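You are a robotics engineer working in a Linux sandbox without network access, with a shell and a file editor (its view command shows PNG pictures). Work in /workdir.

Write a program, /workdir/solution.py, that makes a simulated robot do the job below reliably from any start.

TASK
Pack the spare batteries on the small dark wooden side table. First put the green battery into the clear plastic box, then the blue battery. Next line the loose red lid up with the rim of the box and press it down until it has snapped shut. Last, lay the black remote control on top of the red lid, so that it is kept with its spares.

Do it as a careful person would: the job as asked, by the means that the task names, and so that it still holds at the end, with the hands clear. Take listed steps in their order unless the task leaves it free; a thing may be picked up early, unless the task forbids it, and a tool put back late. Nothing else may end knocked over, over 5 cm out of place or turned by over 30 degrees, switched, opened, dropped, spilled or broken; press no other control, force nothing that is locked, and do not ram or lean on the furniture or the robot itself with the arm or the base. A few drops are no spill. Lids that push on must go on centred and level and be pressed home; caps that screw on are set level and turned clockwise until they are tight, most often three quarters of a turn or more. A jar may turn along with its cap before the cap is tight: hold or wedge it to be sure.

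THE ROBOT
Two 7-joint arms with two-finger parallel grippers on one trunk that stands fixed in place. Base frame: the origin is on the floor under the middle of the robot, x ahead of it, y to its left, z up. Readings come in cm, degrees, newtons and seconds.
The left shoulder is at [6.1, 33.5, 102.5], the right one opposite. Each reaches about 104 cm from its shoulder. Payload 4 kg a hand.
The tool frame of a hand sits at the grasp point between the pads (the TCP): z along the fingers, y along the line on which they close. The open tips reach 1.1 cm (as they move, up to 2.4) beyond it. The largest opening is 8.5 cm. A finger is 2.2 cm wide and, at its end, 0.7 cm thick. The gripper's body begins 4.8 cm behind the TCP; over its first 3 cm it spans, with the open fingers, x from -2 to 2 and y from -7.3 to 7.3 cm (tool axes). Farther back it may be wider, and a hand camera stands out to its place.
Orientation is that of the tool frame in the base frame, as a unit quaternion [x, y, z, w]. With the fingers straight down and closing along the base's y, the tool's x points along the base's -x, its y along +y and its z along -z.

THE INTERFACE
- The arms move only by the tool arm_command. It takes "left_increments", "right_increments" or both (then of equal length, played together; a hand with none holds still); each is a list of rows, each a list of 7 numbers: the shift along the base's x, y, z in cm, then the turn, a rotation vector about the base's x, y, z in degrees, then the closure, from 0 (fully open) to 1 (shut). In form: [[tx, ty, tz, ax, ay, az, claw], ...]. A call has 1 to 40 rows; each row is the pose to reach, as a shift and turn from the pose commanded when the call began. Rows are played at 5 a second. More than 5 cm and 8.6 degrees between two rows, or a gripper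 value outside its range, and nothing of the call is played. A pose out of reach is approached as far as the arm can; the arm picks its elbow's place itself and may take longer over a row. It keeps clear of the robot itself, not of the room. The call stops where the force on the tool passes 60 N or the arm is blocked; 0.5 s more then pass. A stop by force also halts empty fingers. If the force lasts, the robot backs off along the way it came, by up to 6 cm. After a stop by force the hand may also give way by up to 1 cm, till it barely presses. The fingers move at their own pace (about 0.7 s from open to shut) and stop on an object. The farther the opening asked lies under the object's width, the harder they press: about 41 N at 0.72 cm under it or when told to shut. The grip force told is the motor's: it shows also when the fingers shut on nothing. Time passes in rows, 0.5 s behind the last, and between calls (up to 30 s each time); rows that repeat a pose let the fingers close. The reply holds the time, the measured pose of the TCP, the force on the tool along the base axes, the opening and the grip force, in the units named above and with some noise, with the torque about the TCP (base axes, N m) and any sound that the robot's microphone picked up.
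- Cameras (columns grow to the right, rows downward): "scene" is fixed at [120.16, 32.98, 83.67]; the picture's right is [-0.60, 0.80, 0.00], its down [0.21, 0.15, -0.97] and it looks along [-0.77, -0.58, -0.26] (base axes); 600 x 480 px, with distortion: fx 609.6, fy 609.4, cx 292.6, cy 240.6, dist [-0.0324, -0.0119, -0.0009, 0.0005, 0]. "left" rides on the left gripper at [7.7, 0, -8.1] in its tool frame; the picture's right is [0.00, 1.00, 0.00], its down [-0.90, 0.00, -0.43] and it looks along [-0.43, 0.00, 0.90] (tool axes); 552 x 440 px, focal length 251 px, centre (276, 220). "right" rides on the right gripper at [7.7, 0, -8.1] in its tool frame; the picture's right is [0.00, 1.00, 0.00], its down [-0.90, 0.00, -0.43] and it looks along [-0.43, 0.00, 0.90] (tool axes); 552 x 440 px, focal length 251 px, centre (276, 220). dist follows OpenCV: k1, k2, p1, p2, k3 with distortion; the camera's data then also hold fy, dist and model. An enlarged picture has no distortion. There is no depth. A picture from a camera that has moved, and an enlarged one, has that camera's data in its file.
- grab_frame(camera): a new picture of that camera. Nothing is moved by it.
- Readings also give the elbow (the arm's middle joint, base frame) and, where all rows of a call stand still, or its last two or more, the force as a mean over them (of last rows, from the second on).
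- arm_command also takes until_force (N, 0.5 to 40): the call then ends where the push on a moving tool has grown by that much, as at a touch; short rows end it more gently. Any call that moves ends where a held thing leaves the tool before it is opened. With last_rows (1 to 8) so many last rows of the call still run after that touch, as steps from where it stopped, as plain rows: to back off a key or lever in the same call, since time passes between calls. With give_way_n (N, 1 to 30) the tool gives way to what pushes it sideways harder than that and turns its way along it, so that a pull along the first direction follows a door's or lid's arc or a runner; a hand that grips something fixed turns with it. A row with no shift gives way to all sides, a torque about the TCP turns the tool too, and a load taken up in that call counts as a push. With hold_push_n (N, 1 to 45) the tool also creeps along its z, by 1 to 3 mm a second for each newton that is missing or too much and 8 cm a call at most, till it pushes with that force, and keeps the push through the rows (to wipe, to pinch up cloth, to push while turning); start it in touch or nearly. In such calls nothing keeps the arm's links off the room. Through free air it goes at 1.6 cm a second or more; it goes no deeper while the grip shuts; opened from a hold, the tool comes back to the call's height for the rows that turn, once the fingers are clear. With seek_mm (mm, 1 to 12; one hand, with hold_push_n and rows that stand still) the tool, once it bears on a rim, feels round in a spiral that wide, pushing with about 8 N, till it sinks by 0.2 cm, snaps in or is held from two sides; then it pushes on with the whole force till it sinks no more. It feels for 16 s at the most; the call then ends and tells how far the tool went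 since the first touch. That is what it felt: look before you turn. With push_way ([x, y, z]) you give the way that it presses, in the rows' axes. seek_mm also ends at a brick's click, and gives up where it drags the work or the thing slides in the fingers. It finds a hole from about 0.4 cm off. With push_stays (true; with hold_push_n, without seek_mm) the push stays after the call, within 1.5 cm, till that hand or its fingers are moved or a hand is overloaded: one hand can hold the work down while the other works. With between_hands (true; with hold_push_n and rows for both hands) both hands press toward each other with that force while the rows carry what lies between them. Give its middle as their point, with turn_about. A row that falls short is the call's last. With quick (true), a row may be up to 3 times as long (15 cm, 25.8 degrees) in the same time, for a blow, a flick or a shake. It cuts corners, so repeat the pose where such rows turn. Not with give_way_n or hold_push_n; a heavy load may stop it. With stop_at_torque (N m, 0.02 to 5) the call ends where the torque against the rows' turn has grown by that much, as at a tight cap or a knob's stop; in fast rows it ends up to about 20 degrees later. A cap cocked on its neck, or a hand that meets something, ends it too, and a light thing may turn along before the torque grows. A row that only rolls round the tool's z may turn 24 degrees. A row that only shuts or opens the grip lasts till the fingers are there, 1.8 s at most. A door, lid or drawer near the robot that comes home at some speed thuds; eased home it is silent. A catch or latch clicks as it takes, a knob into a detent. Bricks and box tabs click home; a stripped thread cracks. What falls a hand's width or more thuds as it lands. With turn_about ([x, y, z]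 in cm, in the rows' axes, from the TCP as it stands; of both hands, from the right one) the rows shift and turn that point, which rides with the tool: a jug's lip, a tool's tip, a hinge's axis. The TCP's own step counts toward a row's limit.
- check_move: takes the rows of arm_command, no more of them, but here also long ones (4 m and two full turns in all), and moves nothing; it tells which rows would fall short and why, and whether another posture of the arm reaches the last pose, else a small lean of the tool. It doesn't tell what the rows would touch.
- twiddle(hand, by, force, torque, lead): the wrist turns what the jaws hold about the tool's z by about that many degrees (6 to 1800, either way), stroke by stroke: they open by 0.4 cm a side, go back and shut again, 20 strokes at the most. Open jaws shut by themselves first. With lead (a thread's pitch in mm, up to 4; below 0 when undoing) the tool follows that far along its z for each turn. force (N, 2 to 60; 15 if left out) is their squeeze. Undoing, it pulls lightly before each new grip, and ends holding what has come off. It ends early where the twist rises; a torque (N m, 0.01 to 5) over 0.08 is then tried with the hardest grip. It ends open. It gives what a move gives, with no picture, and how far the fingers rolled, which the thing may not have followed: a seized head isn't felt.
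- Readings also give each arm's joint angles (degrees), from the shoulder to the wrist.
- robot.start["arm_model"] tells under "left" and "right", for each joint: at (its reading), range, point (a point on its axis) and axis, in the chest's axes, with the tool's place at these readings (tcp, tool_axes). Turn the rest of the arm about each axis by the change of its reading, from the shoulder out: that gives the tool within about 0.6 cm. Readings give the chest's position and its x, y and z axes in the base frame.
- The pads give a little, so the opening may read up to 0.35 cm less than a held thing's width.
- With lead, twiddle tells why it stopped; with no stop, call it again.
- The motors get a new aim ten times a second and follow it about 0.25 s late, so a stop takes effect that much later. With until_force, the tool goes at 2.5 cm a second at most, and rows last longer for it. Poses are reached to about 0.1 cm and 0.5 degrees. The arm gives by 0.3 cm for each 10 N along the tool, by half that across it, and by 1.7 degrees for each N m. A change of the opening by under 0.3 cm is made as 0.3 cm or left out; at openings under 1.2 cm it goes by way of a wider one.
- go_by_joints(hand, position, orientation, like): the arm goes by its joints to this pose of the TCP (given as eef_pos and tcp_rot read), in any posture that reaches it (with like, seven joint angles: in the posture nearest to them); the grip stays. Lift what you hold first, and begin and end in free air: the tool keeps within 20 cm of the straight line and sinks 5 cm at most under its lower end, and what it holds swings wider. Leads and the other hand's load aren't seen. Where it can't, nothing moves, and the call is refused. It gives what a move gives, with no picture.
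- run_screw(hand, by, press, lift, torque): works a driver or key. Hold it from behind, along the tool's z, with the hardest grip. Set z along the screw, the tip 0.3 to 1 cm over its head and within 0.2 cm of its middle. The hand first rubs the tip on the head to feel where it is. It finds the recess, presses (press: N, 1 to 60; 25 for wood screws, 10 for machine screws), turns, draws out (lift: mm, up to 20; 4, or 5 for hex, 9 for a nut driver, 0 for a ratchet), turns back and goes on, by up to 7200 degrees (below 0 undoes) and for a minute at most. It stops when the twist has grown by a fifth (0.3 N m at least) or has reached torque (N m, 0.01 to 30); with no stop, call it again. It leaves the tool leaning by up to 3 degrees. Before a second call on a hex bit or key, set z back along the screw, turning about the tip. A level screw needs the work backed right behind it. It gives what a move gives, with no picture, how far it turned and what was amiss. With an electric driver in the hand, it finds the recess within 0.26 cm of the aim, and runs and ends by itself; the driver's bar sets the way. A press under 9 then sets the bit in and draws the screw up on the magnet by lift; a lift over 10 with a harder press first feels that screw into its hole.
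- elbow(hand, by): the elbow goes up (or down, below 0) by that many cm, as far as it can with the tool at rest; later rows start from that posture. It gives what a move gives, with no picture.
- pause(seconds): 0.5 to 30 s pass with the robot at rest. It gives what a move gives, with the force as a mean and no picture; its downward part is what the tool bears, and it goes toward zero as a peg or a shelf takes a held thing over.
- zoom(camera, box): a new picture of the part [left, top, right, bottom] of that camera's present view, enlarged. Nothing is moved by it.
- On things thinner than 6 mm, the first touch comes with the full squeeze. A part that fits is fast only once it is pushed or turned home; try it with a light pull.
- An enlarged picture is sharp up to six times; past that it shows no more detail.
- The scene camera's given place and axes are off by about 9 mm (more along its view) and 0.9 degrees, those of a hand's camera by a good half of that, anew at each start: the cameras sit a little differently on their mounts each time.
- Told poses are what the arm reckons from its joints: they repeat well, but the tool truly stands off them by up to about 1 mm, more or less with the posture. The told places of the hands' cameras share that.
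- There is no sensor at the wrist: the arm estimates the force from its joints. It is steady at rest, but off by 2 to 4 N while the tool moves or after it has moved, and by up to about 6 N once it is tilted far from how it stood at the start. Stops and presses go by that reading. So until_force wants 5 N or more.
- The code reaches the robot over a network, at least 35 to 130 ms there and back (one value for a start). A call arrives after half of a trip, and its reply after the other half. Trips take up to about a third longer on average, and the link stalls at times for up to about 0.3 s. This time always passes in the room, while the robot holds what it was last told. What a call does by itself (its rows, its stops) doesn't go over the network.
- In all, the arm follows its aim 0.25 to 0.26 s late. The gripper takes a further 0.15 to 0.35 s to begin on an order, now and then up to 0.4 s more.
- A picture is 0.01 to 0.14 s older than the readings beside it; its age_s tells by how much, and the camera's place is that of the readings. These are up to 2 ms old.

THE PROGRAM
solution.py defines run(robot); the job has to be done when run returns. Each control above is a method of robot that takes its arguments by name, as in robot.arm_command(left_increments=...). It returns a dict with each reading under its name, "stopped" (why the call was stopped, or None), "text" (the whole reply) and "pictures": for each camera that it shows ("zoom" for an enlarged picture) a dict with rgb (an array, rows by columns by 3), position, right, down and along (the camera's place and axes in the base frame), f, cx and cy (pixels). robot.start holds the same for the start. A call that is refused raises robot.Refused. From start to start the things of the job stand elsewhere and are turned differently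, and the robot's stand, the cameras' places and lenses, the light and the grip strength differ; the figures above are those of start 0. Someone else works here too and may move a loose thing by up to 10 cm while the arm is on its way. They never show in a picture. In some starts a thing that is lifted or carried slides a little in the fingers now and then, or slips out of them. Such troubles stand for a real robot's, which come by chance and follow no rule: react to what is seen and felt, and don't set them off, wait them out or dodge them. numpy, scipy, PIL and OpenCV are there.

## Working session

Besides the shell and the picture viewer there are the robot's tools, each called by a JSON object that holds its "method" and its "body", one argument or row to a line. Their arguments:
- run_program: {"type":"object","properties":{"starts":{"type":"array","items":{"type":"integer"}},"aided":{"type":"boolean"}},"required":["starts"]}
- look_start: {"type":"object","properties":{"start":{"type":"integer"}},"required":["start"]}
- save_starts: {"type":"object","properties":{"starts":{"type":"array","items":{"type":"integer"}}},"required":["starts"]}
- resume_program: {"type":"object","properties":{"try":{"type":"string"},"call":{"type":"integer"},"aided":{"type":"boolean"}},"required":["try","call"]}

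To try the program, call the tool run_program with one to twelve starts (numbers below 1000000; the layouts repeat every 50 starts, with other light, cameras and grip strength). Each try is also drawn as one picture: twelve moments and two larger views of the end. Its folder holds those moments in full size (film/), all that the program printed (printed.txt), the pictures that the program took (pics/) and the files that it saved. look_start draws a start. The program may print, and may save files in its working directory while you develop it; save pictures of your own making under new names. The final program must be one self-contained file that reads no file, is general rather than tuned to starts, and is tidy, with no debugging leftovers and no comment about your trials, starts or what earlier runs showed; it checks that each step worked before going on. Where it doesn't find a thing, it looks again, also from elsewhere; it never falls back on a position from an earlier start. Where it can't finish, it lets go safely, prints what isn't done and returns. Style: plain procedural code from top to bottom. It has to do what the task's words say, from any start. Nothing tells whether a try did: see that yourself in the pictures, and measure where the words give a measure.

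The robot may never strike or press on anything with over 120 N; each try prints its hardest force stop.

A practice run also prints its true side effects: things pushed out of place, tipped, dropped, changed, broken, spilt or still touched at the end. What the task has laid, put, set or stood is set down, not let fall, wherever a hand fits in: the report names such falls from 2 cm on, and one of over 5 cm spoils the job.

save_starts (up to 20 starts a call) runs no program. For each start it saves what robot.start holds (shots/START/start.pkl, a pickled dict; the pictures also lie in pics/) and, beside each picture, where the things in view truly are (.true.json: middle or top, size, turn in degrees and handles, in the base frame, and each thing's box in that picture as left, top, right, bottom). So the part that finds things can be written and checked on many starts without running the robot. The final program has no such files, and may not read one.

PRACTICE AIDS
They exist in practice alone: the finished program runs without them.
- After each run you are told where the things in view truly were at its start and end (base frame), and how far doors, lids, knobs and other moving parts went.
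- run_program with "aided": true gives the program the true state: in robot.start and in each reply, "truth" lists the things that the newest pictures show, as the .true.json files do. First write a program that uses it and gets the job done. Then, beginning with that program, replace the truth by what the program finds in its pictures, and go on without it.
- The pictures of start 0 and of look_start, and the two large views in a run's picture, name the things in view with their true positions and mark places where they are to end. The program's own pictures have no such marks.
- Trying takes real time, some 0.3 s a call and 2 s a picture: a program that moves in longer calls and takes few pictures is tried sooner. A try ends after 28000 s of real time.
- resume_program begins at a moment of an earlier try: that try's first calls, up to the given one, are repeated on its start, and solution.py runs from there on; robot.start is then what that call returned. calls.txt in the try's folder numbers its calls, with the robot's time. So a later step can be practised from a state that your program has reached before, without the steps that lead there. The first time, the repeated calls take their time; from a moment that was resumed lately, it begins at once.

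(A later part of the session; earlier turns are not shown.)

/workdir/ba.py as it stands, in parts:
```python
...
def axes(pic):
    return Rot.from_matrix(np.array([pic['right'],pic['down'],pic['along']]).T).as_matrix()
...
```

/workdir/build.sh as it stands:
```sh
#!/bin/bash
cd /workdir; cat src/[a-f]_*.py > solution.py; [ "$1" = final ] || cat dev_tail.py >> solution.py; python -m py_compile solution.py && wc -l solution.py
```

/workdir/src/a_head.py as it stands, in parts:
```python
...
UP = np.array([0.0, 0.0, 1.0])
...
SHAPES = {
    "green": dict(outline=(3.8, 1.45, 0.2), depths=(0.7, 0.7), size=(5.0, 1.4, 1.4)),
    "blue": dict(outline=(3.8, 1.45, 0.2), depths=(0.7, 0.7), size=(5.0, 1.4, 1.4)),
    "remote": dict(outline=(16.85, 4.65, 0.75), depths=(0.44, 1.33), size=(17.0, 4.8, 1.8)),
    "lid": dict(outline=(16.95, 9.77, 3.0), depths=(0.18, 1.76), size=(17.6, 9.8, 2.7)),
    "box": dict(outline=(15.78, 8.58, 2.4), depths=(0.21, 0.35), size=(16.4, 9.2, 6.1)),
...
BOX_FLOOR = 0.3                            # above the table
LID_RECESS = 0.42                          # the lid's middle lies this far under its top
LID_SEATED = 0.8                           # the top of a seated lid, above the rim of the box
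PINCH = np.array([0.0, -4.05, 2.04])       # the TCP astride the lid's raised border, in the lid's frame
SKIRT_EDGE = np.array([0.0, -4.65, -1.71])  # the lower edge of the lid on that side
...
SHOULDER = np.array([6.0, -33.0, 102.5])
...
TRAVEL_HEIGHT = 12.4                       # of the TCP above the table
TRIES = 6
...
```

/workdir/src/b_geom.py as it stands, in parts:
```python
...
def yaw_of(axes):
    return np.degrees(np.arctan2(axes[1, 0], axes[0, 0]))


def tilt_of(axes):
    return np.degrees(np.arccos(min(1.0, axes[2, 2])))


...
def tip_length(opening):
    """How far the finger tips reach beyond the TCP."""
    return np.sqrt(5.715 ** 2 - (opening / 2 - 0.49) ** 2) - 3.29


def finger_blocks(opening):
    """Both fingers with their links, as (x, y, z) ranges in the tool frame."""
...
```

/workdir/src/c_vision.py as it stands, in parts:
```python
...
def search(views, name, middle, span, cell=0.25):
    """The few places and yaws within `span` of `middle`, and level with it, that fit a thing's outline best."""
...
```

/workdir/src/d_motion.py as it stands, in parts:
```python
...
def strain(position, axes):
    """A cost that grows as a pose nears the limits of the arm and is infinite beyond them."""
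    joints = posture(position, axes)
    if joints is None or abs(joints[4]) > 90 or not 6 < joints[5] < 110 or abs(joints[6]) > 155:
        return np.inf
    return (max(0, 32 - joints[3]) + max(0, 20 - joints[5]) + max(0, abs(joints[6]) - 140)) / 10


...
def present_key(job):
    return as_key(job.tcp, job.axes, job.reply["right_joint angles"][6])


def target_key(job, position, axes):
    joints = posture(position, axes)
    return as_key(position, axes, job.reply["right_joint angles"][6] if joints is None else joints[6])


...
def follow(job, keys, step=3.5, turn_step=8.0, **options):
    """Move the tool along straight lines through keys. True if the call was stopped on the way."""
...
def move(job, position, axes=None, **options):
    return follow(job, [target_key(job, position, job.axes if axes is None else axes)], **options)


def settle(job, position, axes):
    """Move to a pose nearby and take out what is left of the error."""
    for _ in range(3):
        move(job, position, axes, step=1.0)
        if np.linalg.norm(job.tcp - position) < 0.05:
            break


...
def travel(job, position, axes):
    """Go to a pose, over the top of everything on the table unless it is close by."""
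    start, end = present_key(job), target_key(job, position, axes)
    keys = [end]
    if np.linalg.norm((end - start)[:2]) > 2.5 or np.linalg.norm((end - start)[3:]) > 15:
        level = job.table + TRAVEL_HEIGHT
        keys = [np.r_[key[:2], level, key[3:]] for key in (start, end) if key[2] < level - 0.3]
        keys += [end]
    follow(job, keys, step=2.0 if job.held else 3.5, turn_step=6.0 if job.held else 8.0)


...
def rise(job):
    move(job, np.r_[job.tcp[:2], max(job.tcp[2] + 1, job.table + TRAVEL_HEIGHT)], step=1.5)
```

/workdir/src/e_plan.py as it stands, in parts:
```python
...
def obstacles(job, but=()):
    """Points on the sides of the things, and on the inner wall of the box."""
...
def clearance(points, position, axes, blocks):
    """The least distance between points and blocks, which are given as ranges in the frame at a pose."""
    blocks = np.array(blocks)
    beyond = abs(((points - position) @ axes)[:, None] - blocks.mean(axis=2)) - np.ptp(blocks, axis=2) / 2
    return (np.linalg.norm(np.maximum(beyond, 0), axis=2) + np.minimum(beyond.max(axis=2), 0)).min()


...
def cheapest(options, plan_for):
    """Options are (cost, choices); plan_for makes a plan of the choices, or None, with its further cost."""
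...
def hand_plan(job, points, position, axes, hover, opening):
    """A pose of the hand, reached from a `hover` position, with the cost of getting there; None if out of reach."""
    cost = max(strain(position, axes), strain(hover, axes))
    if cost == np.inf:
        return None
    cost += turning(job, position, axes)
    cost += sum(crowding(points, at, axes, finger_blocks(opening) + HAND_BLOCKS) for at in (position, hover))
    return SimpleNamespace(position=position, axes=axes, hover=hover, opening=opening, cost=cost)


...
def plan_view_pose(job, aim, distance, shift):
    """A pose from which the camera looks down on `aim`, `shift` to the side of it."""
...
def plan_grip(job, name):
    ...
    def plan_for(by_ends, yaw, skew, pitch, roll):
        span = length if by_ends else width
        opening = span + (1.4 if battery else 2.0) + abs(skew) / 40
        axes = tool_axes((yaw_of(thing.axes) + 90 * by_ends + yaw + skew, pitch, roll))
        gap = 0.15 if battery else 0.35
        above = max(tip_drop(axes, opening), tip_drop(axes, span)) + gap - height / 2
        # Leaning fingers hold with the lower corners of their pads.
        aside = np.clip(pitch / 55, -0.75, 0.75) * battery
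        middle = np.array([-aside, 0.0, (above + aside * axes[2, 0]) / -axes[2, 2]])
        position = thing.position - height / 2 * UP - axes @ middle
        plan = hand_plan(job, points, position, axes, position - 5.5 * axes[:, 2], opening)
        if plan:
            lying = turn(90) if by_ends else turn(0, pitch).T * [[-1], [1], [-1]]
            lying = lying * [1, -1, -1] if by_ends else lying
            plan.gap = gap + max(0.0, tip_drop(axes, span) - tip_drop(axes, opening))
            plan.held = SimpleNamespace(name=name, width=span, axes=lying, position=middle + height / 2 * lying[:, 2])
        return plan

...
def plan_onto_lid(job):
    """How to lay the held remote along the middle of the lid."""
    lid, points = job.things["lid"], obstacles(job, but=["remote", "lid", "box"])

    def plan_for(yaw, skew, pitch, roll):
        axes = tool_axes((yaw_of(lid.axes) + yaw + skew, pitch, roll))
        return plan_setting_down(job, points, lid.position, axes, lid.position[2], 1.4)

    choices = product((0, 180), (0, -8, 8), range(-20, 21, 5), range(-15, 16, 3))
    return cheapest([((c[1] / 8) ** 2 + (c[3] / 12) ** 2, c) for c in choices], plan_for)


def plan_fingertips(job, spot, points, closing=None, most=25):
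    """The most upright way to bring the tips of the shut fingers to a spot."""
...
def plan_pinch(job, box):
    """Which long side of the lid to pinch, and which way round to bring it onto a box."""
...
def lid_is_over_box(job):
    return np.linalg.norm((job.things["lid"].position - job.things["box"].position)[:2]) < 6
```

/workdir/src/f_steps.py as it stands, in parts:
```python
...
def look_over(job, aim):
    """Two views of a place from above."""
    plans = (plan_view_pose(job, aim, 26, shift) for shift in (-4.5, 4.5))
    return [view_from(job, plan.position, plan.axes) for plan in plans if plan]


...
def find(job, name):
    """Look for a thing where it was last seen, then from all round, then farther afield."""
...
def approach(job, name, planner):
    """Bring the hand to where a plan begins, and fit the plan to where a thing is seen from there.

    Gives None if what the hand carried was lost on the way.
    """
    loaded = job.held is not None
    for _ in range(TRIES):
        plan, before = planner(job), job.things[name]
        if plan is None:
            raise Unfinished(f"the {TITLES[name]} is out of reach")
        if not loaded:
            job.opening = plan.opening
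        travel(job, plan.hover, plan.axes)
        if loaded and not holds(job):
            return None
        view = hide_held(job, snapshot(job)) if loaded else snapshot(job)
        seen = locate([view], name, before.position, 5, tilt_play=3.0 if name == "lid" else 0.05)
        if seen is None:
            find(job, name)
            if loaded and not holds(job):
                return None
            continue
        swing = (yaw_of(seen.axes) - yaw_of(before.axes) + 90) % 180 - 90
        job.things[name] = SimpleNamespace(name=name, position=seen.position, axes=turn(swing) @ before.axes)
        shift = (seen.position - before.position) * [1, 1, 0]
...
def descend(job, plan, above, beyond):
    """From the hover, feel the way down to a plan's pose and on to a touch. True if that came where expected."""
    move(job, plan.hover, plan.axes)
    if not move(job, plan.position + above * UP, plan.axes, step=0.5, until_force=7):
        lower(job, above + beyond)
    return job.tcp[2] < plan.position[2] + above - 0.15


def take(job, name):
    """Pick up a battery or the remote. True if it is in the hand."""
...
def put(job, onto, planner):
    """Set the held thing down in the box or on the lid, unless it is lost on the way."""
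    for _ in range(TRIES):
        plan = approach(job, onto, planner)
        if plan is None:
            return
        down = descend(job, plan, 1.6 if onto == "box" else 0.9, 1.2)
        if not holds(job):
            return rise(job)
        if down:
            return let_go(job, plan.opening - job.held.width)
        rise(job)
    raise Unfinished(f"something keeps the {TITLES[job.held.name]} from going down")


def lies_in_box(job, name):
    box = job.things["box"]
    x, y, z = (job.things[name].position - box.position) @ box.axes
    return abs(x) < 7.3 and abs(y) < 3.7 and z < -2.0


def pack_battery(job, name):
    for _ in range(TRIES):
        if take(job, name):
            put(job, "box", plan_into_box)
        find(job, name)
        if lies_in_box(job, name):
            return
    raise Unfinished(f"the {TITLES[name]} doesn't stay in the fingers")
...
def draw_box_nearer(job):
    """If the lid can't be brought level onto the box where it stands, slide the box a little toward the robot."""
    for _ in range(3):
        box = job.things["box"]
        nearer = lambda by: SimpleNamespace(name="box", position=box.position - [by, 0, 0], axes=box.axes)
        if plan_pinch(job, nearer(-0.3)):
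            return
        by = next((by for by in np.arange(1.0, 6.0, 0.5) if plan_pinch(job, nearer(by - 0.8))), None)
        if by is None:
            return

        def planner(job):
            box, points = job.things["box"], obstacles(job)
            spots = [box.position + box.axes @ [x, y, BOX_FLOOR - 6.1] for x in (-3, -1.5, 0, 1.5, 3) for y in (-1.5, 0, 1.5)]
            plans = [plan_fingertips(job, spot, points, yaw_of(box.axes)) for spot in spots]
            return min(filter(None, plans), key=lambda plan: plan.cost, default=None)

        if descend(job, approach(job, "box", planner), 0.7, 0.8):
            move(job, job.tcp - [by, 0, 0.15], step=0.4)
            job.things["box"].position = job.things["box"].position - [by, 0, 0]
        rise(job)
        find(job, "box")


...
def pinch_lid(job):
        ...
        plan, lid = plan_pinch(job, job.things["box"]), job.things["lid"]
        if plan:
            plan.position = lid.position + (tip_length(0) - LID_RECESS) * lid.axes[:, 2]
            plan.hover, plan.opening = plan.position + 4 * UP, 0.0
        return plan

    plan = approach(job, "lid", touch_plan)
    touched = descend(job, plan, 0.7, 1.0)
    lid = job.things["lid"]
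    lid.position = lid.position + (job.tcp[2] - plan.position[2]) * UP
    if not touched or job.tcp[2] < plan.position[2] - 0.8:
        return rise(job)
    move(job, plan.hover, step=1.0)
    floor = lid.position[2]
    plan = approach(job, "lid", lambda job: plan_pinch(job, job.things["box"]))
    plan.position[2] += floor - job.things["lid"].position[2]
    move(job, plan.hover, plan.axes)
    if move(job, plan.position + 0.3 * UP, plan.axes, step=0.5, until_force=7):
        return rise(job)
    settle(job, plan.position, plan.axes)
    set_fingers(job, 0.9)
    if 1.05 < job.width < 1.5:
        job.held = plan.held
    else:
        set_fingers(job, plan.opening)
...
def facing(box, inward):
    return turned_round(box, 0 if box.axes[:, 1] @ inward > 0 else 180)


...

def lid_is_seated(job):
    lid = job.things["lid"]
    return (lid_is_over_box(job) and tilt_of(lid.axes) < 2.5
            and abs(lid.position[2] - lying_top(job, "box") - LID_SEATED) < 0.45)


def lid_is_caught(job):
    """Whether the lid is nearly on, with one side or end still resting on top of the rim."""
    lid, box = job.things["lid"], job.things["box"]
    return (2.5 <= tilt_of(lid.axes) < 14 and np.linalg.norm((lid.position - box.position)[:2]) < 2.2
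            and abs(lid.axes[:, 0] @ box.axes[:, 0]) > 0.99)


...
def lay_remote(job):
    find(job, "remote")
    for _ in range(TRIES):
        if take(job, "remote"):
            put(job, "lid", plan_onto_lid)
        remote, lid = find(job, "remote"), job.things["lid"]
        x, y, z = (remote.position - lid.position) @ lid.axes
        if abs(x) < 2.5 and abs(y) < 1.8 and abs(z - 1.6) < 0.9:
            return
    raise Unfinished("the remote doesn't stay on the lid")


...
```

View /workdir/pics/b.png

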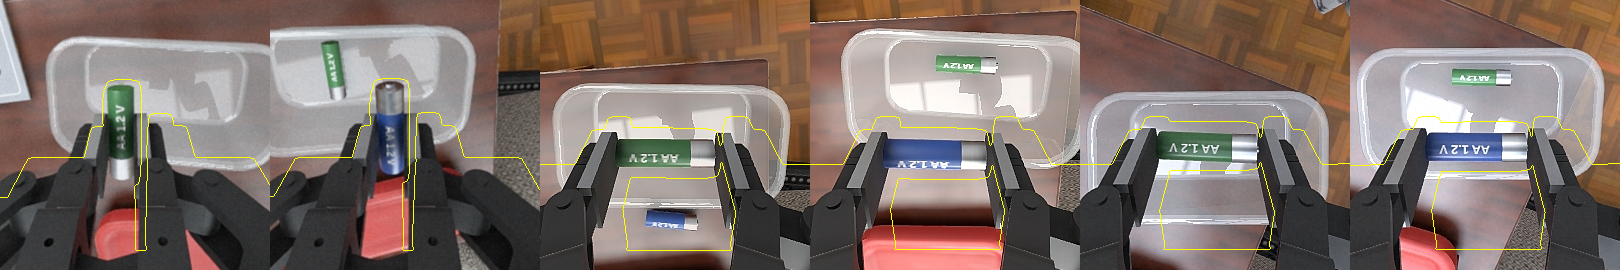

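```bash
cd /workdir && python - <<'E'
import re
def sub(f,a,b,n=1):
    s=open(f).read(); assert s.count(a)>=1,(f,a); open(f,'w').write(s.replace(a,b) if n==0 else s.replace(a,b,n))
d,e,f='src/d_motion.py','src/e_plan.py','src/f_steps.py'
sub(d,'''    """Move to a pose nearby and take out what is left of the error."""
    for _ in range(3):
        move(job, position, axes, step=1.0)
        if np.linalg.norm(job.tcp - position) < 0.05:
            break
''','''    """Move to a pose nearby and take out what is left of the error, above all in height."""
    for _ in range(TRIES):
        move(job, position, axes, step=1.0)
        if all(abs(job.tcp - position) < [0.12, 0.12, 0.045]):
            break
''')
sub(d,'''    """Go to a pose, over the top of everything on the table unless it is close by."""
    start, end = present_key(job), target_key(job, position, axes)
    keys = [end]
    if np.linalg.norm((end - start)[:2]) > 2.5 or np.linalg.norm((end - start)[3:]) > 15:
        level = job.table + TRAVEL_HEIGHT
        keys = [np.r_[key[:2], level, key[3:]] for key in (start, end) if key[2] < level - 0.3]
        keys += [end]
    follow(job, keys, step=2.0''','''    """Go to a pose, over the top of everything on the table unless it is close by, and come to rest there."""
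    start, end = present_key(job), target_key(job, position, axes)
    keys = []
    if np.linalg.norm((end - start)[:2]) > 2.5 or np.linalg.norm((end - start)[3:]) > 15:
        level = job.table + TRAVEL_HEIGHT
        keys = [np.r_[key[:2], level, key[3:]] for key in (start, end) if key[2] < level - 0.3]
    follow(job, keys + [end] * 3, step=2.0''')
sub(e,"hover=hover, opening=opening, cost=cost)","hover=hover, aside=0.0, opening=opening, cost=cost)")
sub(e,"gap = 0.15 if battery else 0.35","gap = 0.15")
sub(e,'''    return cheapest([((c[1] / 8) ** 2 + (c[3] / 12) ** 2, c) for c in choices], plan_for)
''','''    plan = cheapest([((c[1] / 8) ** 2 + (c[3] / 12) ** 2, c) for c in choices], plan_for)
    if plan:
        # The remote hides the lid from the camera, so the lid is sighted from one side.
        sides = [plan.axes @ [x, y, 0] * [1, 1, 0] for x in (-2.0, 0.0) for y in (-7.0, 7.0)]
        plan.aside = min(sides, key=lambda side: 10 * strain(plan.hover + side, plan.axes)
                         + np.linalg.norm(plan.hover + side - job.middle))
    return plan
''')
sub(f,"plan_view_pose(job, aim, 26, shift) for shift in (-4.5, 4.5)","plan_view_pose(job, aim, 24, shift) for shift in (-6.5, 6.5)")
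sub(f,"travel(job, plan.hover, plan.axes)\n        if loaded","travel(job, plan.hover + plan.aside, plan.axes)\n        if loaded")
sub(f,"before.position, 5, tilt_play","before.position, 12, tilt_play")
sub(f,'''    move(job, plan.hover, plan.axes)
    if not move(job, plan.position + above''','''    move(job, plan.hover, plan.axes, step=2.0)
    if not move(job, plan.position + above''')
sub(f,'''descend(job, plan, 1.6 if onto == "box" else 0.9, 1.2)''','''descend(job, plan, 2.0 if onto == "box" else 1.6, 1.2)''')
sub(f,'''            box, points = job.things["box"], obstacles(job)
            spots = [box.position + box.axes @ [x, y, BOX_FLOOR - 6.1] for x in (-3, -1.5, 0, 1.5, 3) for y in (-1.5, 0, 1.5)]
            plans = [plan_fingertips(job, spot, points, yaw_of(box.axes)) for spot in spots]
            return min(filter(None, plans), key=lambda plan: plan.cost, default=None)

        if descend(job, approach(job, "box", planner), 0.7, 0.8):
            move(job, job.tcp - [by, 0, 0.15], step=0.4)
            job.things["box"].position = job.things["box"].position - [by, 0, 0]
        rise(job)
''','''            box = job.things["box"]
            return plan_fingertips(job, box.position - 2.0 * UP + toward, obstacles(job), yaw_of(box.axes))

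        plan = approach(job, "box", planner)
        move(job, plan.hover, plan.axes)
        if not move(job, plan.position, plan.axes, step=0.5, until_force=7):
            gap = clearance(obstacles(job), plan.position, plan.axes, finger_blocks(0.0))
            move(job, plan.position + (gap + by) * toward, plan.axes, step=0.4)
            move(job, job.tcp - toward)
            job.things["box"].position = job.things["box"].position + by * toward
        rise(job)
''')
sub(f,'''        nearer = lambda by: SimpleNamespace(name="box", position=box.position - [by, 0, 0], axes=box.axes)
''','''        toward = facing(box, SHOULDER - box.position).axes[:, 1]
        nearer = lambda by: SimpleNamespace(name="box", position=box.position + by * toward, axes=box.axes)
''')
sub(f,'''    lid = job.things["lid"]
    lid.position = lid.position + (job.tcp[2] - plan.position[2]) * UP
    if not touched or job.tcp[2] < plan.position[2] - 0.8:
        return rise(job)
    move(job, plan.hover, step=1.0)
    floor = lid.position[2]
    plan = approach(job, "lid", lambda job: plan_pinch(job, job.things["box"]))
    plan.position[2] += floor - job.things["lid"].position[2]
''','''    if not touched or job.tcp[2] < plan.position[2] - 0.8:
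        return rise(job)
    top = job.things["lid"].position[2] = job.tcp[2] - tip_length(0) + LID_RECESS
    move(job, plan.hover, step=1.0)
    plan = approach(job, "lid", lambda job: plan_pinch(job, job.things["box"]))
    plan.position[2] = top + (job.things["lid"].axes @ PINCH)[2]
''')
sub(f,'''    return (lid_is_over_box(job) and tilt_of(lid.axes) < 2.5
''','''    return (lid_is_over_box(job) and not lid_is_tilted(lid)
''')
sub(f,'''    return (2.5 <= tilt_of(lid.axes) < 14 and''','''    return (lid_is_tilted(lid) and tilt_of(lid.axes) < 14 and''')
sub(f,'''def lid_is_seated(job):''','''def lid_is_tilted(lid):
    """Whether one end or side of the lid stands clearly higher than the other."""
    return max(abs(lid.axes[2, :2] * SHAPES["lid"]["size"][:2])) > 0.55


def lid_is_seated(job):''')
sub(f,'''    find(job, "remote")
    for _ in range(TRIES):
        if take(job, "remote"):''','''    for _ in range(TRIES):
        if take(job, "remote"):''')
sub('src/a_head.py','PINCH = np.array([0.0, -4.05, 2.04])','PINCH = np.array([0.0, -4.05, 2.02])')
E
grep -n "tip_length(0)" src/*.py | head; python -c "
exec(''.join(open(f).read() for f in sorted(__import__('glob').glob('src/[a-f]_*.py'))))
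print(tip_length(0),tip_length(1.2),tip_length(2.2))"; ./build.sh
cat > sm.py <<'E'
"""compact summary of a dev log: python sm.py RUNPREFIX"""
import glob,sys,re
for d in sorted(glob.glob('/workdir/runs/%s_start*'%sys.argv[1]),key=lambda d:int(d.split('start')[-1])):
    try: L=open(d+'/log.txt').read().split('\n')
    except Exception: print(d,'no log'); continue
    ev=[]
    for l in L:
        m=re.match(r'\s*([\d.]+)\s+> (\w+) ?(\w*)',l)
        if m and m[2] not in ('pack_battery','put_lid_on','lay_remote','draw_box_nearer'): ev.append({'take':'T','put':'P','find':'f','survey':'SURVEY','pinch_lid':'pinch','seat_lid':'seat','nudge_lid':'NUDGE','snap_lid':'snap','leave_safely':'LEAVE'}.get(m[2],m[2])+m[3][:1 if m[3][:1] not in 'b' else 2])
        if 'locate None' in l: ev.append('?')
        if 'heard' in l: ev.append('['+l.split('heard')[1][:22].strip(': ')+']')
        if 'Trace' in l: ev.append('CRASH')
        if re.match(r'\s*[\d.]+\s+\. ',l) and re.search('stopp|left the|blocked|short|reach',l): ev.append('{%s %s}'%(l.split()[0],l.split(']')[-1][:50].strip()))
    t=[l for l in L if ' end ' in l]
    print(d.split('start')[-1],t and t[0].split()[0],' '.join(ev[1:]))
E
```

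```text
src/e_plan.py:171:        position = np.r_[(spot - tip_length(0) * axes[:, 2])[:2], spot[2] + tip_drop(axes, 0)]
src/f_steps.py:229:            plan.position = lid.position + (tip_length(0) - LID_RECESS) * lid.axes[:, 2]
src/f_steps.py:237:    top = job.things["lid"].position[2] = job.tcp[2] - tip_length(0) + LID_RECESS
2.4039551280283202 2.423941284262554 2.3923520658262634
1131 solution.py
```

{"method": "run_program", "body": {
  "starts": [0,1,2,3,5,6,7,18],
  "aided": true
}}

```text
start 0: the program ran to its end; ended at 190 s after 114 calls; force stops 0; side effects: none; picture: runs/021_start0/film.png
truly, at the start (base frame, cm): rechargeable battery middle [73.6, 0.4, 47.7], turned 5.0 degrees; food box middle [78.6, -19.6, 50.0], turned 82.0 degrees; rechargeable battery middle [69.2, -18.4, 47.7], turned -13.0 degrees; disc player remote middle [56.5, 4.0, 47.9], turned -111.0 degrees; lid middle [58.4, -15.0, 48.8], turned -90.0 degrees; disc player remote play button middle [60.8, 3.5, 49.0], slid to -0.0 (shut 0.0, open 0.2); disc player remote stop button middle [60.0, 1.4, 49.0], slid to -0.0 (shut 0.0, open 0.2); disc player remote eject button middle [63.1, 2.6, 49.0], slid to -0.0 (shut 0.0, open 0.2); coaster middle [80.9, 2.0, 47.2], turned -90.0 degrees; grey cushion middle [22.1, -48.0, 52.3]
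truly, at the end (base frame, cm): rechargeable battery middle [80.8, -19.9, 48.1], turned -8.0 degrees; food box middle [79.3, -19.7, 50.0], turned 82.0 degrees; rechargeable battery middle [78.4, -18.6, 48.1], turned -6.0 degrees; disc player remote middle [79.2, -19.5, 54.7], turned 170.0 degrees; lid middle [79.3, -19.7, 52.9], turned -98.0 degrees; disc player remote stop button middle [77.4, -23.5, 55.8], slid to -0.0 (shut 0.0, open 0.2); disc player remote play button middle [79.6, -23.9, 55.8], slid to -0.0 (shut 0.0, open 0.2); disc player remote eject button middle [79.2, -26.2, 55.8], slid to -0.0 (shut 0.0, open 0.2); coaster middle [80.9, 2.0, 47.2], turned -90.0 degrees
truly, parts that move: disc player remote play button slides from 0 (shut) to 2 (open) mm: -0 at the start, -0 to -0 on the way, -0 at the end; disc player remote stop button slides from 0 (shut) to 2 (open) mm: -0 at the start, -0 to -0 on the way, -0 at the end; disc player remote eject button slides from 0 (shut) to 2 (open) mm: -0 at the start, -0 to -0 on the way, -0 at the end
Done: both batteries are in the shut box and the remote lies on its lid.

start 1: the program ran to its end; ended at 180 s after 110 calls; force stops 0; side effects: none; picture: runs/021_start1/film.png
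truly, at the start (base frame, cm): rechargeable battery middle [66.2, 0.7, 47.7], turned 96.0 degrees; food box middle [69.9, -26.2, 50.0], turned 37.0 degrees; rechargeable battery middle [61.0, -11.2, 47.7], turned -90.0 degrees; disc player remote middle [53.0, -5.2, 47.9], turned -90.0 degrees; lid middle [49.5, -23.2, 48.8], turned -90.0 degrees; disc player remote play button middle [57.2, -4.1, 49.0], slid to -0.0 (shut 0.0, open 0.2); disc player remote eject button middle [59.6, -4.1, 49.0], slid to -0.0 (shut 0.0, open 0.2); disc player remote stop button middle [57.2, -6.3, 49.0], slid to -0.0 (shut 0.0, open 0.2); coaster middle [72.0, -6.2, 47.2], turned -90.0 degrees
truly, at the end (base frame, cm): rechargeable battery middle [68.3, -27.3, 48.1], turned 38.0 degrees; food box middle [69.7, -25.7, 50.0], turned 38.0 degrees; rechargeable battery middle [71.4, -24.5, 48.1], turned -142.0 degrees; disc player remote middle [69.5, -25.6, 54.7], turned -52.0 degrees; lid middle [69.7, -25.7, 52.9], turned -142.0 degrees; disc player remote play button middle [72.1, -22.2, 55.8], slid to -0.0 (shut 0.0, open 0.2); disc player remote stop button middle [73.5, -23.9, 55.8], slid to -0.0 (shut 0.0, open 0.2); disc player remote eject button middle [74.0, -20.7, 55.8], slid to -0.0 (shut 0.0, open 0.2); coaster middle [72.0, -6.2, 47.2], turned -90.0 degrees
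truly, parts that move: disc player remote play button slides from 0 (shut) to 2 (open) mm: -0 at the start, -0 to -0 on the way, -0 at the end; disc player remote eject button slides from 0 (shut) to 2 (open) mm: -0 at the start, -0 to -0 on the way, -0 at the end; disc player remote stop button slides from 0 (shut) to 2 (open) mm: -0 at the start, -0 to -0 on the way, -0 at the end
Done: both batteries are in the shut box and the remote lies on its lid.

start 2: the program ran to its end; ended at 192 s after 111 calls; force stops 0; side effects: none; picture: runs/021_start2/film.png
truly, at the start (base frame, cm): rechargeable battery middle [64.5, 1.4, 47.7], turned 0.0 degrees; food box middle [66.7, -20.0, 50.0], turned 104.0 degrees; rechargeable battery middle [61.0, -5.6, 47.7], turned -90.0 degrees; disc player remote middle [53.0, 0.4, 47.9], turned -90.0 degrees; lid middle [49.5, -17.6, 48.8], turned -90.0 degrees; disc player remote eject button middle [59.6, 1.5, 49.0], slid to -0.0 (shut 0.0, open 0.2); disc player remote play button middle [57.2, 1.5, 49.0], slid to -0.0 (shut 0.0, open 0.2); disc player remote stop button middle [57.2, -0.7, 49.0], slid to -0.0 (shut 0.0, open 0.2); coaster middle [72.0, -0.6, 47.2], turned -90.0 degrees; grey cushion middle [17.1, -53.0, 52.3]
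truly, at the end (base frame, cm): rechargeable battery middle [65.5, -20.2, 48.1], turned 13.0 degrees; food box middle [67.4, -19.8, 50.0], turned 103.0 degrees; rechargeable battery middle [68.9, -19.5, 48.1], turned -167.0 degrees; disc player remote middle [67.4, -19.8, 54.7], turned -167.0 degrees; lid middle [67.4, -19.8, 52.9], turned 103.0 degrees; disc player remote play button middle [69.4, -23.7, 55.8], slid to -0.0 (shut 0.0, open 0.2); disc player remote stop button middle [67.2, -24.2, 55.8], slid to -0.0 (shut 0.0, open 0.2); disc player remote eject button middle [69.9, -26.0, 55.8], slid to -0.0 (shut 0.0, open 0.2); coaster middle [72.0, -0.6, 47.2], turned -90.0 degrees
truly, parts that move: disc player remote eject button slides from 0 (shut) to 2 (open) mm: -0 at the start, -0 to -0 on the way, -0 at the end; disc player remote play button slides from 0 (shut) to 2 (open) mm: -0 at the start, -0 to -0 on the way, -0 at the end; disc player remote stop button slides from 0 (shut) to 2 (open) mm: -0 at the start, -0 to -0 on the way, -0 at the end
Done: both batteries are in the shut box and the remote lies on its lid.

start 3: the program ran to its end; ended at 104 s after 55 calls; force stops 0; side effects: none; picture: runs/021_start3/film.png
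truly, at the start (base frame, cm): rechargeable battery middle [78.3, 4.0, 47.7], turned 0.0 degrees; food box middle [79.0, -19.8, 50.0], turned -148.0 degrees; rechargeable battery middle [72.4, -5.5, 47.7], turned 55.0 degrees; disc player remote middle [66.8, 3.0, 47.9], turned -90.0 degrees; lid middle [63.3, -15.0, 48.8], turned -90.0 degrees; disc player remote play button middle [71.0, 4.1, 49.0], slid to -0.0 (shut 0.0, open 0.2); disc player remote eject button middle [73.4, 4.1, 49.0], slid to -0.0 (shut 0.0, open 0.2); disc player remote stop button middle [71.0, 1.9, 49.0], slid to -0.0 (shut 0.0, open 0.2); grey cushion middle [27.1, -48.0, 52.3]
truly, at the end (base frame, cm): rechargeable battery middle [80.1, -20.9, 48.1], turned 123.0 degrees; food box middle [79.0, -19.8, 50.0], turned -148.0 degrees; rechargeable battery middle [79.2, -16.5, 48.2], turned -58.0 degrees; disc player remote middle [66.8, 3.0, 47.9], turned -90.0 degrees; lid middle [63.3, -15.0, 48.8], turned -90.0 degrees; disc player remote stop button middle [71.0, 1.9, 49.0], slid to -0.0 (shut 0.0, open 0.2); disc player remote play button middle [71.0, 4.1, 49.0], slid to -0.0 (shut 0.0, open 0.2); disc player remote eject button middle [73.4, 4.1, 49.0], slid to -0.0 (shut 0.0, open 0.2); coaster middle [85.8, 2.0, 47.2], turned -90.0 degrees
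truly, parts that move: disc player remote play button slides from 0 (shut) to 2 (open) mm: -0 at the start, -0 to -0 on the way, -0 at the end; disc player remote eject button slides from 0 (shut) to 2 (open) mm: -0 at the start, -0 to -0 on the way, -0 at the end; disc player remote stop button slides from 0 (shut) to 2 (open) mm: -0 at the start, -0 to -0 on the way, -0 at the end
Stopped: the lid is out of reach. Not done: put the lid on the box; press the lid shut; lay the remote on the lid.

start 5: the program ran to its end; ended at 198 s after 121 calls; force stops 0; side effects: none; picture: runs/021_start5/film.png
truly, at the start (base frame, cm): rechargeable battery middle [77.8, 5.6, 47.7], turned 88.0 degrees; food box middle [82.0, -21.9, 50.0], turned 75.0 degrees; rechargeable battery middle [68.6, -6.6, 47.7], turned 37.0 degrees; disc player remote middle [56.6, 0.2, 47.9], turned -5.0 degrees; lid middle [59.5, -19.5, 48.3], turned -90.0 degrees; disc player remote eject button middle [56.1, 6.9, 49.0], slid to -0.0 (shut 0.0, open 0.2); disc player remote play button middle [55.9, 4.5, 49.0], slid to -0.0 (shut 0.0, open 0.2); disc player remote stop button middle [58.1, 4.3, 49.0], slid to -0.0 (shut 0.0, open 0.2); grey cushion middle [27.1, -48.0, 52.3]
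truly, at the end (base frame, cm): rechargeable battery middle [79.1, -23.0, 48.1], turned 75.0 degrees; food box middle [79.0, -21.1, 50.0], turned 74.0 degrees; rechargeable battery middle [79.7, -19.1, 48.1], turned 73.0 degrees; disc player remote middle [79.1, -20.9, 54.7], turned -18.0 degrees; lid middle [79.0, -21.1, 52.9], turned -106.0 degrees; disc player remote eject button middle [80.1, -14.2, 55.8], slid to -0.0 (shut 0.0, open 0.2); disc player remote play button middle [79.4, -16.5, 55.8], slid to -0.0 (shut 0.0, open 0.2); disc player remote stop button middle [81.5, -17.2, 55.8], slid to -0.0 (shut 0.0, open 0.2); coaster middle [82.0, -2.4, 47.2], turned -90.0 degrees
truly, parts that move: disc player remote eject button slides from 0 (shut) to 2 (open) mm: -0 at the start, -0 to -0 on the way, -0 at the end; disc player remote play button slides from 0 (shut) to 2 (open) mm: -0 at the start, -0 to -0 on the way, -0 at the end; disc player remote stop button slides from 0 (shut) to 2 (open) mm: -0 at the start, -0 to -0 on the way, -0 at the end
Done: both batteries are in the shut box and the remote lies on its lid.

start 6: the program ran to its end; ended at 188 s after 109 calls; force stops 0; side effects: none; picture: runs/021_start6/film.png
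truly, at the start (base frame, cm): rechargeable battery middle [68.9, -1.0, 47.7], turned 0.0 degrees; food box middle [68.7, -26.3, 50.0], turned -174.0 degrees; rechargeable battery middle [65.4, -8.0, 47.7], turned -90.0 degrees; disc player remote middle [57.4, -2.0, 47.9], turned -90.0 degrees; lid middle [53.9, -20.0, 48.8], turned -90.0 degrees; disc player remote play button middle [61.6, -0.9, 49.0], slid to -0.0 (shut 0.0, open 0.2); disc player remote stop button middle [61.6, -3.1, 49.0], slid to -0.0 (shut 0.0, open 0.2); disc player remote eject button middle [64.0, -0.9, 49.0], slid to -0.0 (shut 0.0, open 0.2); coaster middle [76.4, -3.0, 47.2], turned -90.0 degrees
truly, at the end (base frame, cm): rechargeable battery middle [68.5, -25.0, 48.1], turned -82.0 degrees; food box middle [68.7, -26.9, 50.0], turned -173.0 degrees; rechargeable battery middle [68.9, -28.5, 48.1], turned -82.0 degrees; disc player remote middle [68.5, -27.5, 54.7], turned -81.0 degrees; lid middle [68.7, -26.9, 52.9], turned 7.0 degrees; disc player remote play button middle [72.5, -25.7, 55.8], slid to -0.0 (shut 0.0, open 0.2); disc player remote stop button middle [72.8, -27.9, 55.8], slid to -0.0 (shut 0.0, open 0.2); disc player remote eject button middle [74.8, -25.4, 55.8], slid to -0.0 (shut 0.0, open 0.2); coaster middle [76.4, -3.0, 47.2], turned -90.0 degrees
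truly, parts that move: disc player remote play button slides from 0 (shut) to 2 (open) mm: -0 at the start, -0 to -0 on the way, -0 at the end; disc player remote stop button slides from 0 (shut) to 2 (open) mm: -0 at the start, -0 to -0 on the way, -0 at the end; disc player remote eject button slides from 0 (shut) to 2 (open) mm: -0 at the start, -0 to -0 on the way, -0 at the end
Done: both batteries are in the shut box and the remote lies on its lid.

start 7: the program ran to its end; ended at 198 s after 123 calls; force stops 0; side effects: none; picture: runs/021_start7/film.png
truly, at the start (base frame, cm): rechargeable battery middle [61.4, -1.6, 47.7], turned 91.0 degrees; food box middle [69.0, -19.5, 50.0], turned -90.0 degrees; rechargeable battery middle [58.5, -8.0, 47.7], turned -77.0 degrees; disc player remote middle [58.6, 4.2, 47.9], turned 90.0 degrees; lid middle [54.5, -19.6, 48.3], turned -90.0 degrees; disc player remote stop button middle [54.4, 5.3, 49.0], slid to -0.0 (shut 0.0, open 0.2); disc player remote play button middle [54.4, 3.1, 49.0], slid to -0.0 (shut 0.0, open 0.2); disc player remote eject button middle [52.0, 3.1, 49.0], slid to -0.0 (shut 0.0, open 0.2); coaster middle [77.0, -2.5, 47.2], turned -90.0 degrees; grey cushion middle [22.1, -48.0, 52.3]
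truly, at the end (base frame, cm): rechargeable battery middle [70.2, -16.8, 48.1], turned 88.0 degrees; food box middle [69.7, -18.7, 50.0], turned -91.0 degrees; rechargeable battery middle [69.8, -20.7, 48.1], turned -91.0 degrees; disc player remote middle [69.7, -18.6, 54.7], turned 179.0 degrees; lid middle [69.7, -18.7, 52.9], turned -91.0 degrees; disc player remote stop button middle [68.5, -22.8, 55.8], slid to -0.0 (shut 0.0, open 0.2); disc player remote play button middle [70.7, -22.8, 55.8], slid to -0.0 (shut 0.0, open 0.2); disc player remote eject button middle [70.6, -25.2, 55.8], slid to -0.0 (shut 0.0, open 0.2); coaster middle [77.0, -2.5, 47.2], turned -90.0 degrees
truly, parts that move: disc player remote stop button slides from 0 (shut) to 2 (open) mm: -0 at the start, -0 to -0 on the way, -0 at the end; disc player remote play button slides from 0 (shut) to 2 (open) mm: -0 at the start, -0 to -0 on the way, -0 at the end; disc player remote eject button slides from 0 (shut) to 2 (open) mm: -0 at the start, -0 to -0 on the way, -0 at the end
Done: both batteries are in the shut box and the remote lies on its lid.

start 18: the program ran to its end; ended at 188 s after 122 calls; force stops 0; side effects: none; picture: runs/021_start18/film.png
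truly, at the start (base frame, cm): rechargeable battery middle [78.6, 4.0, 47.7], turned 0.0 degrees; food box middle [81.9, -20.7, 50.0], turned 109.0 degrees; rechargeable battery middle [74.1, -0.4, 47.7], turned -33.0 degrees; disc player remote middle [60.7, 3.3, 47.9], turned -73.0 degrees; lid middle [63.6, -15.0, 48.8], turned -90.0 degrees; disc player remote play button middle [64.4, 5.6, 49.0], slid to -0.0 (shut 0.0, open 0.2); disc player remote eject button middle [66.7, 6.3, 49.0], slid to -0.0 (shut 0.0, open 0.2); disc player remote stop button middle [65.0, 3.5, 49.0], slid to -0.0 (shut 0.0, open 0.2); grey cushion middle [27.1, -48.0, 52.3]
truly, at the end (base frame, cm): rechargeable battery middle [80.9, -21.1, 48.1], turned 17.0 degrees; food box middle [78.9, -21.7, 50.0], turned 107.0 degrees; rechargeable battery middle [78.5, -21.9, 48.1], turned 17.0 degrees; disc player remote middle [60.7, 3.3, 47.9], turned -73.0 degrees; lid middle [80.4, -22.5, 54.0], turned -78.0 degrees; disc player remote stop button middle [65.0, 3.5, 49.0], slid to -0.0 (shut 0.0, open 0.2); disc player remote play button middle [64.4, 5.6, 49.0], slid to -0.0 (shut 0.0, open 0.2); disc player remote eject button middle [66.7, 6.3, 49.0], slid to -0.0 (shut 0.0, open 0.2); coaster middle [86.1, 2.0, 47.2], turned -90.0 degrees
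truly, parts that move: disc player remote play button slides from 0 (shut) to 2 (open) mm: -0 at the start, -0 to -0 on the way, -0 at the end; disc player remote eject button slides from 0 (shut) to 2 (open) mm: -0 at the start, -0 to -0 on the way, -0 at the end; disc player remote stop button slides from 0 (shut) to 2 (open) mm: -0 at the start, -0 to -0 on the way, -0 at the end
Stopped: the lid is out of reach. Not done: put the lid on the box; press the lid shut; lay the remote on the lid.
```

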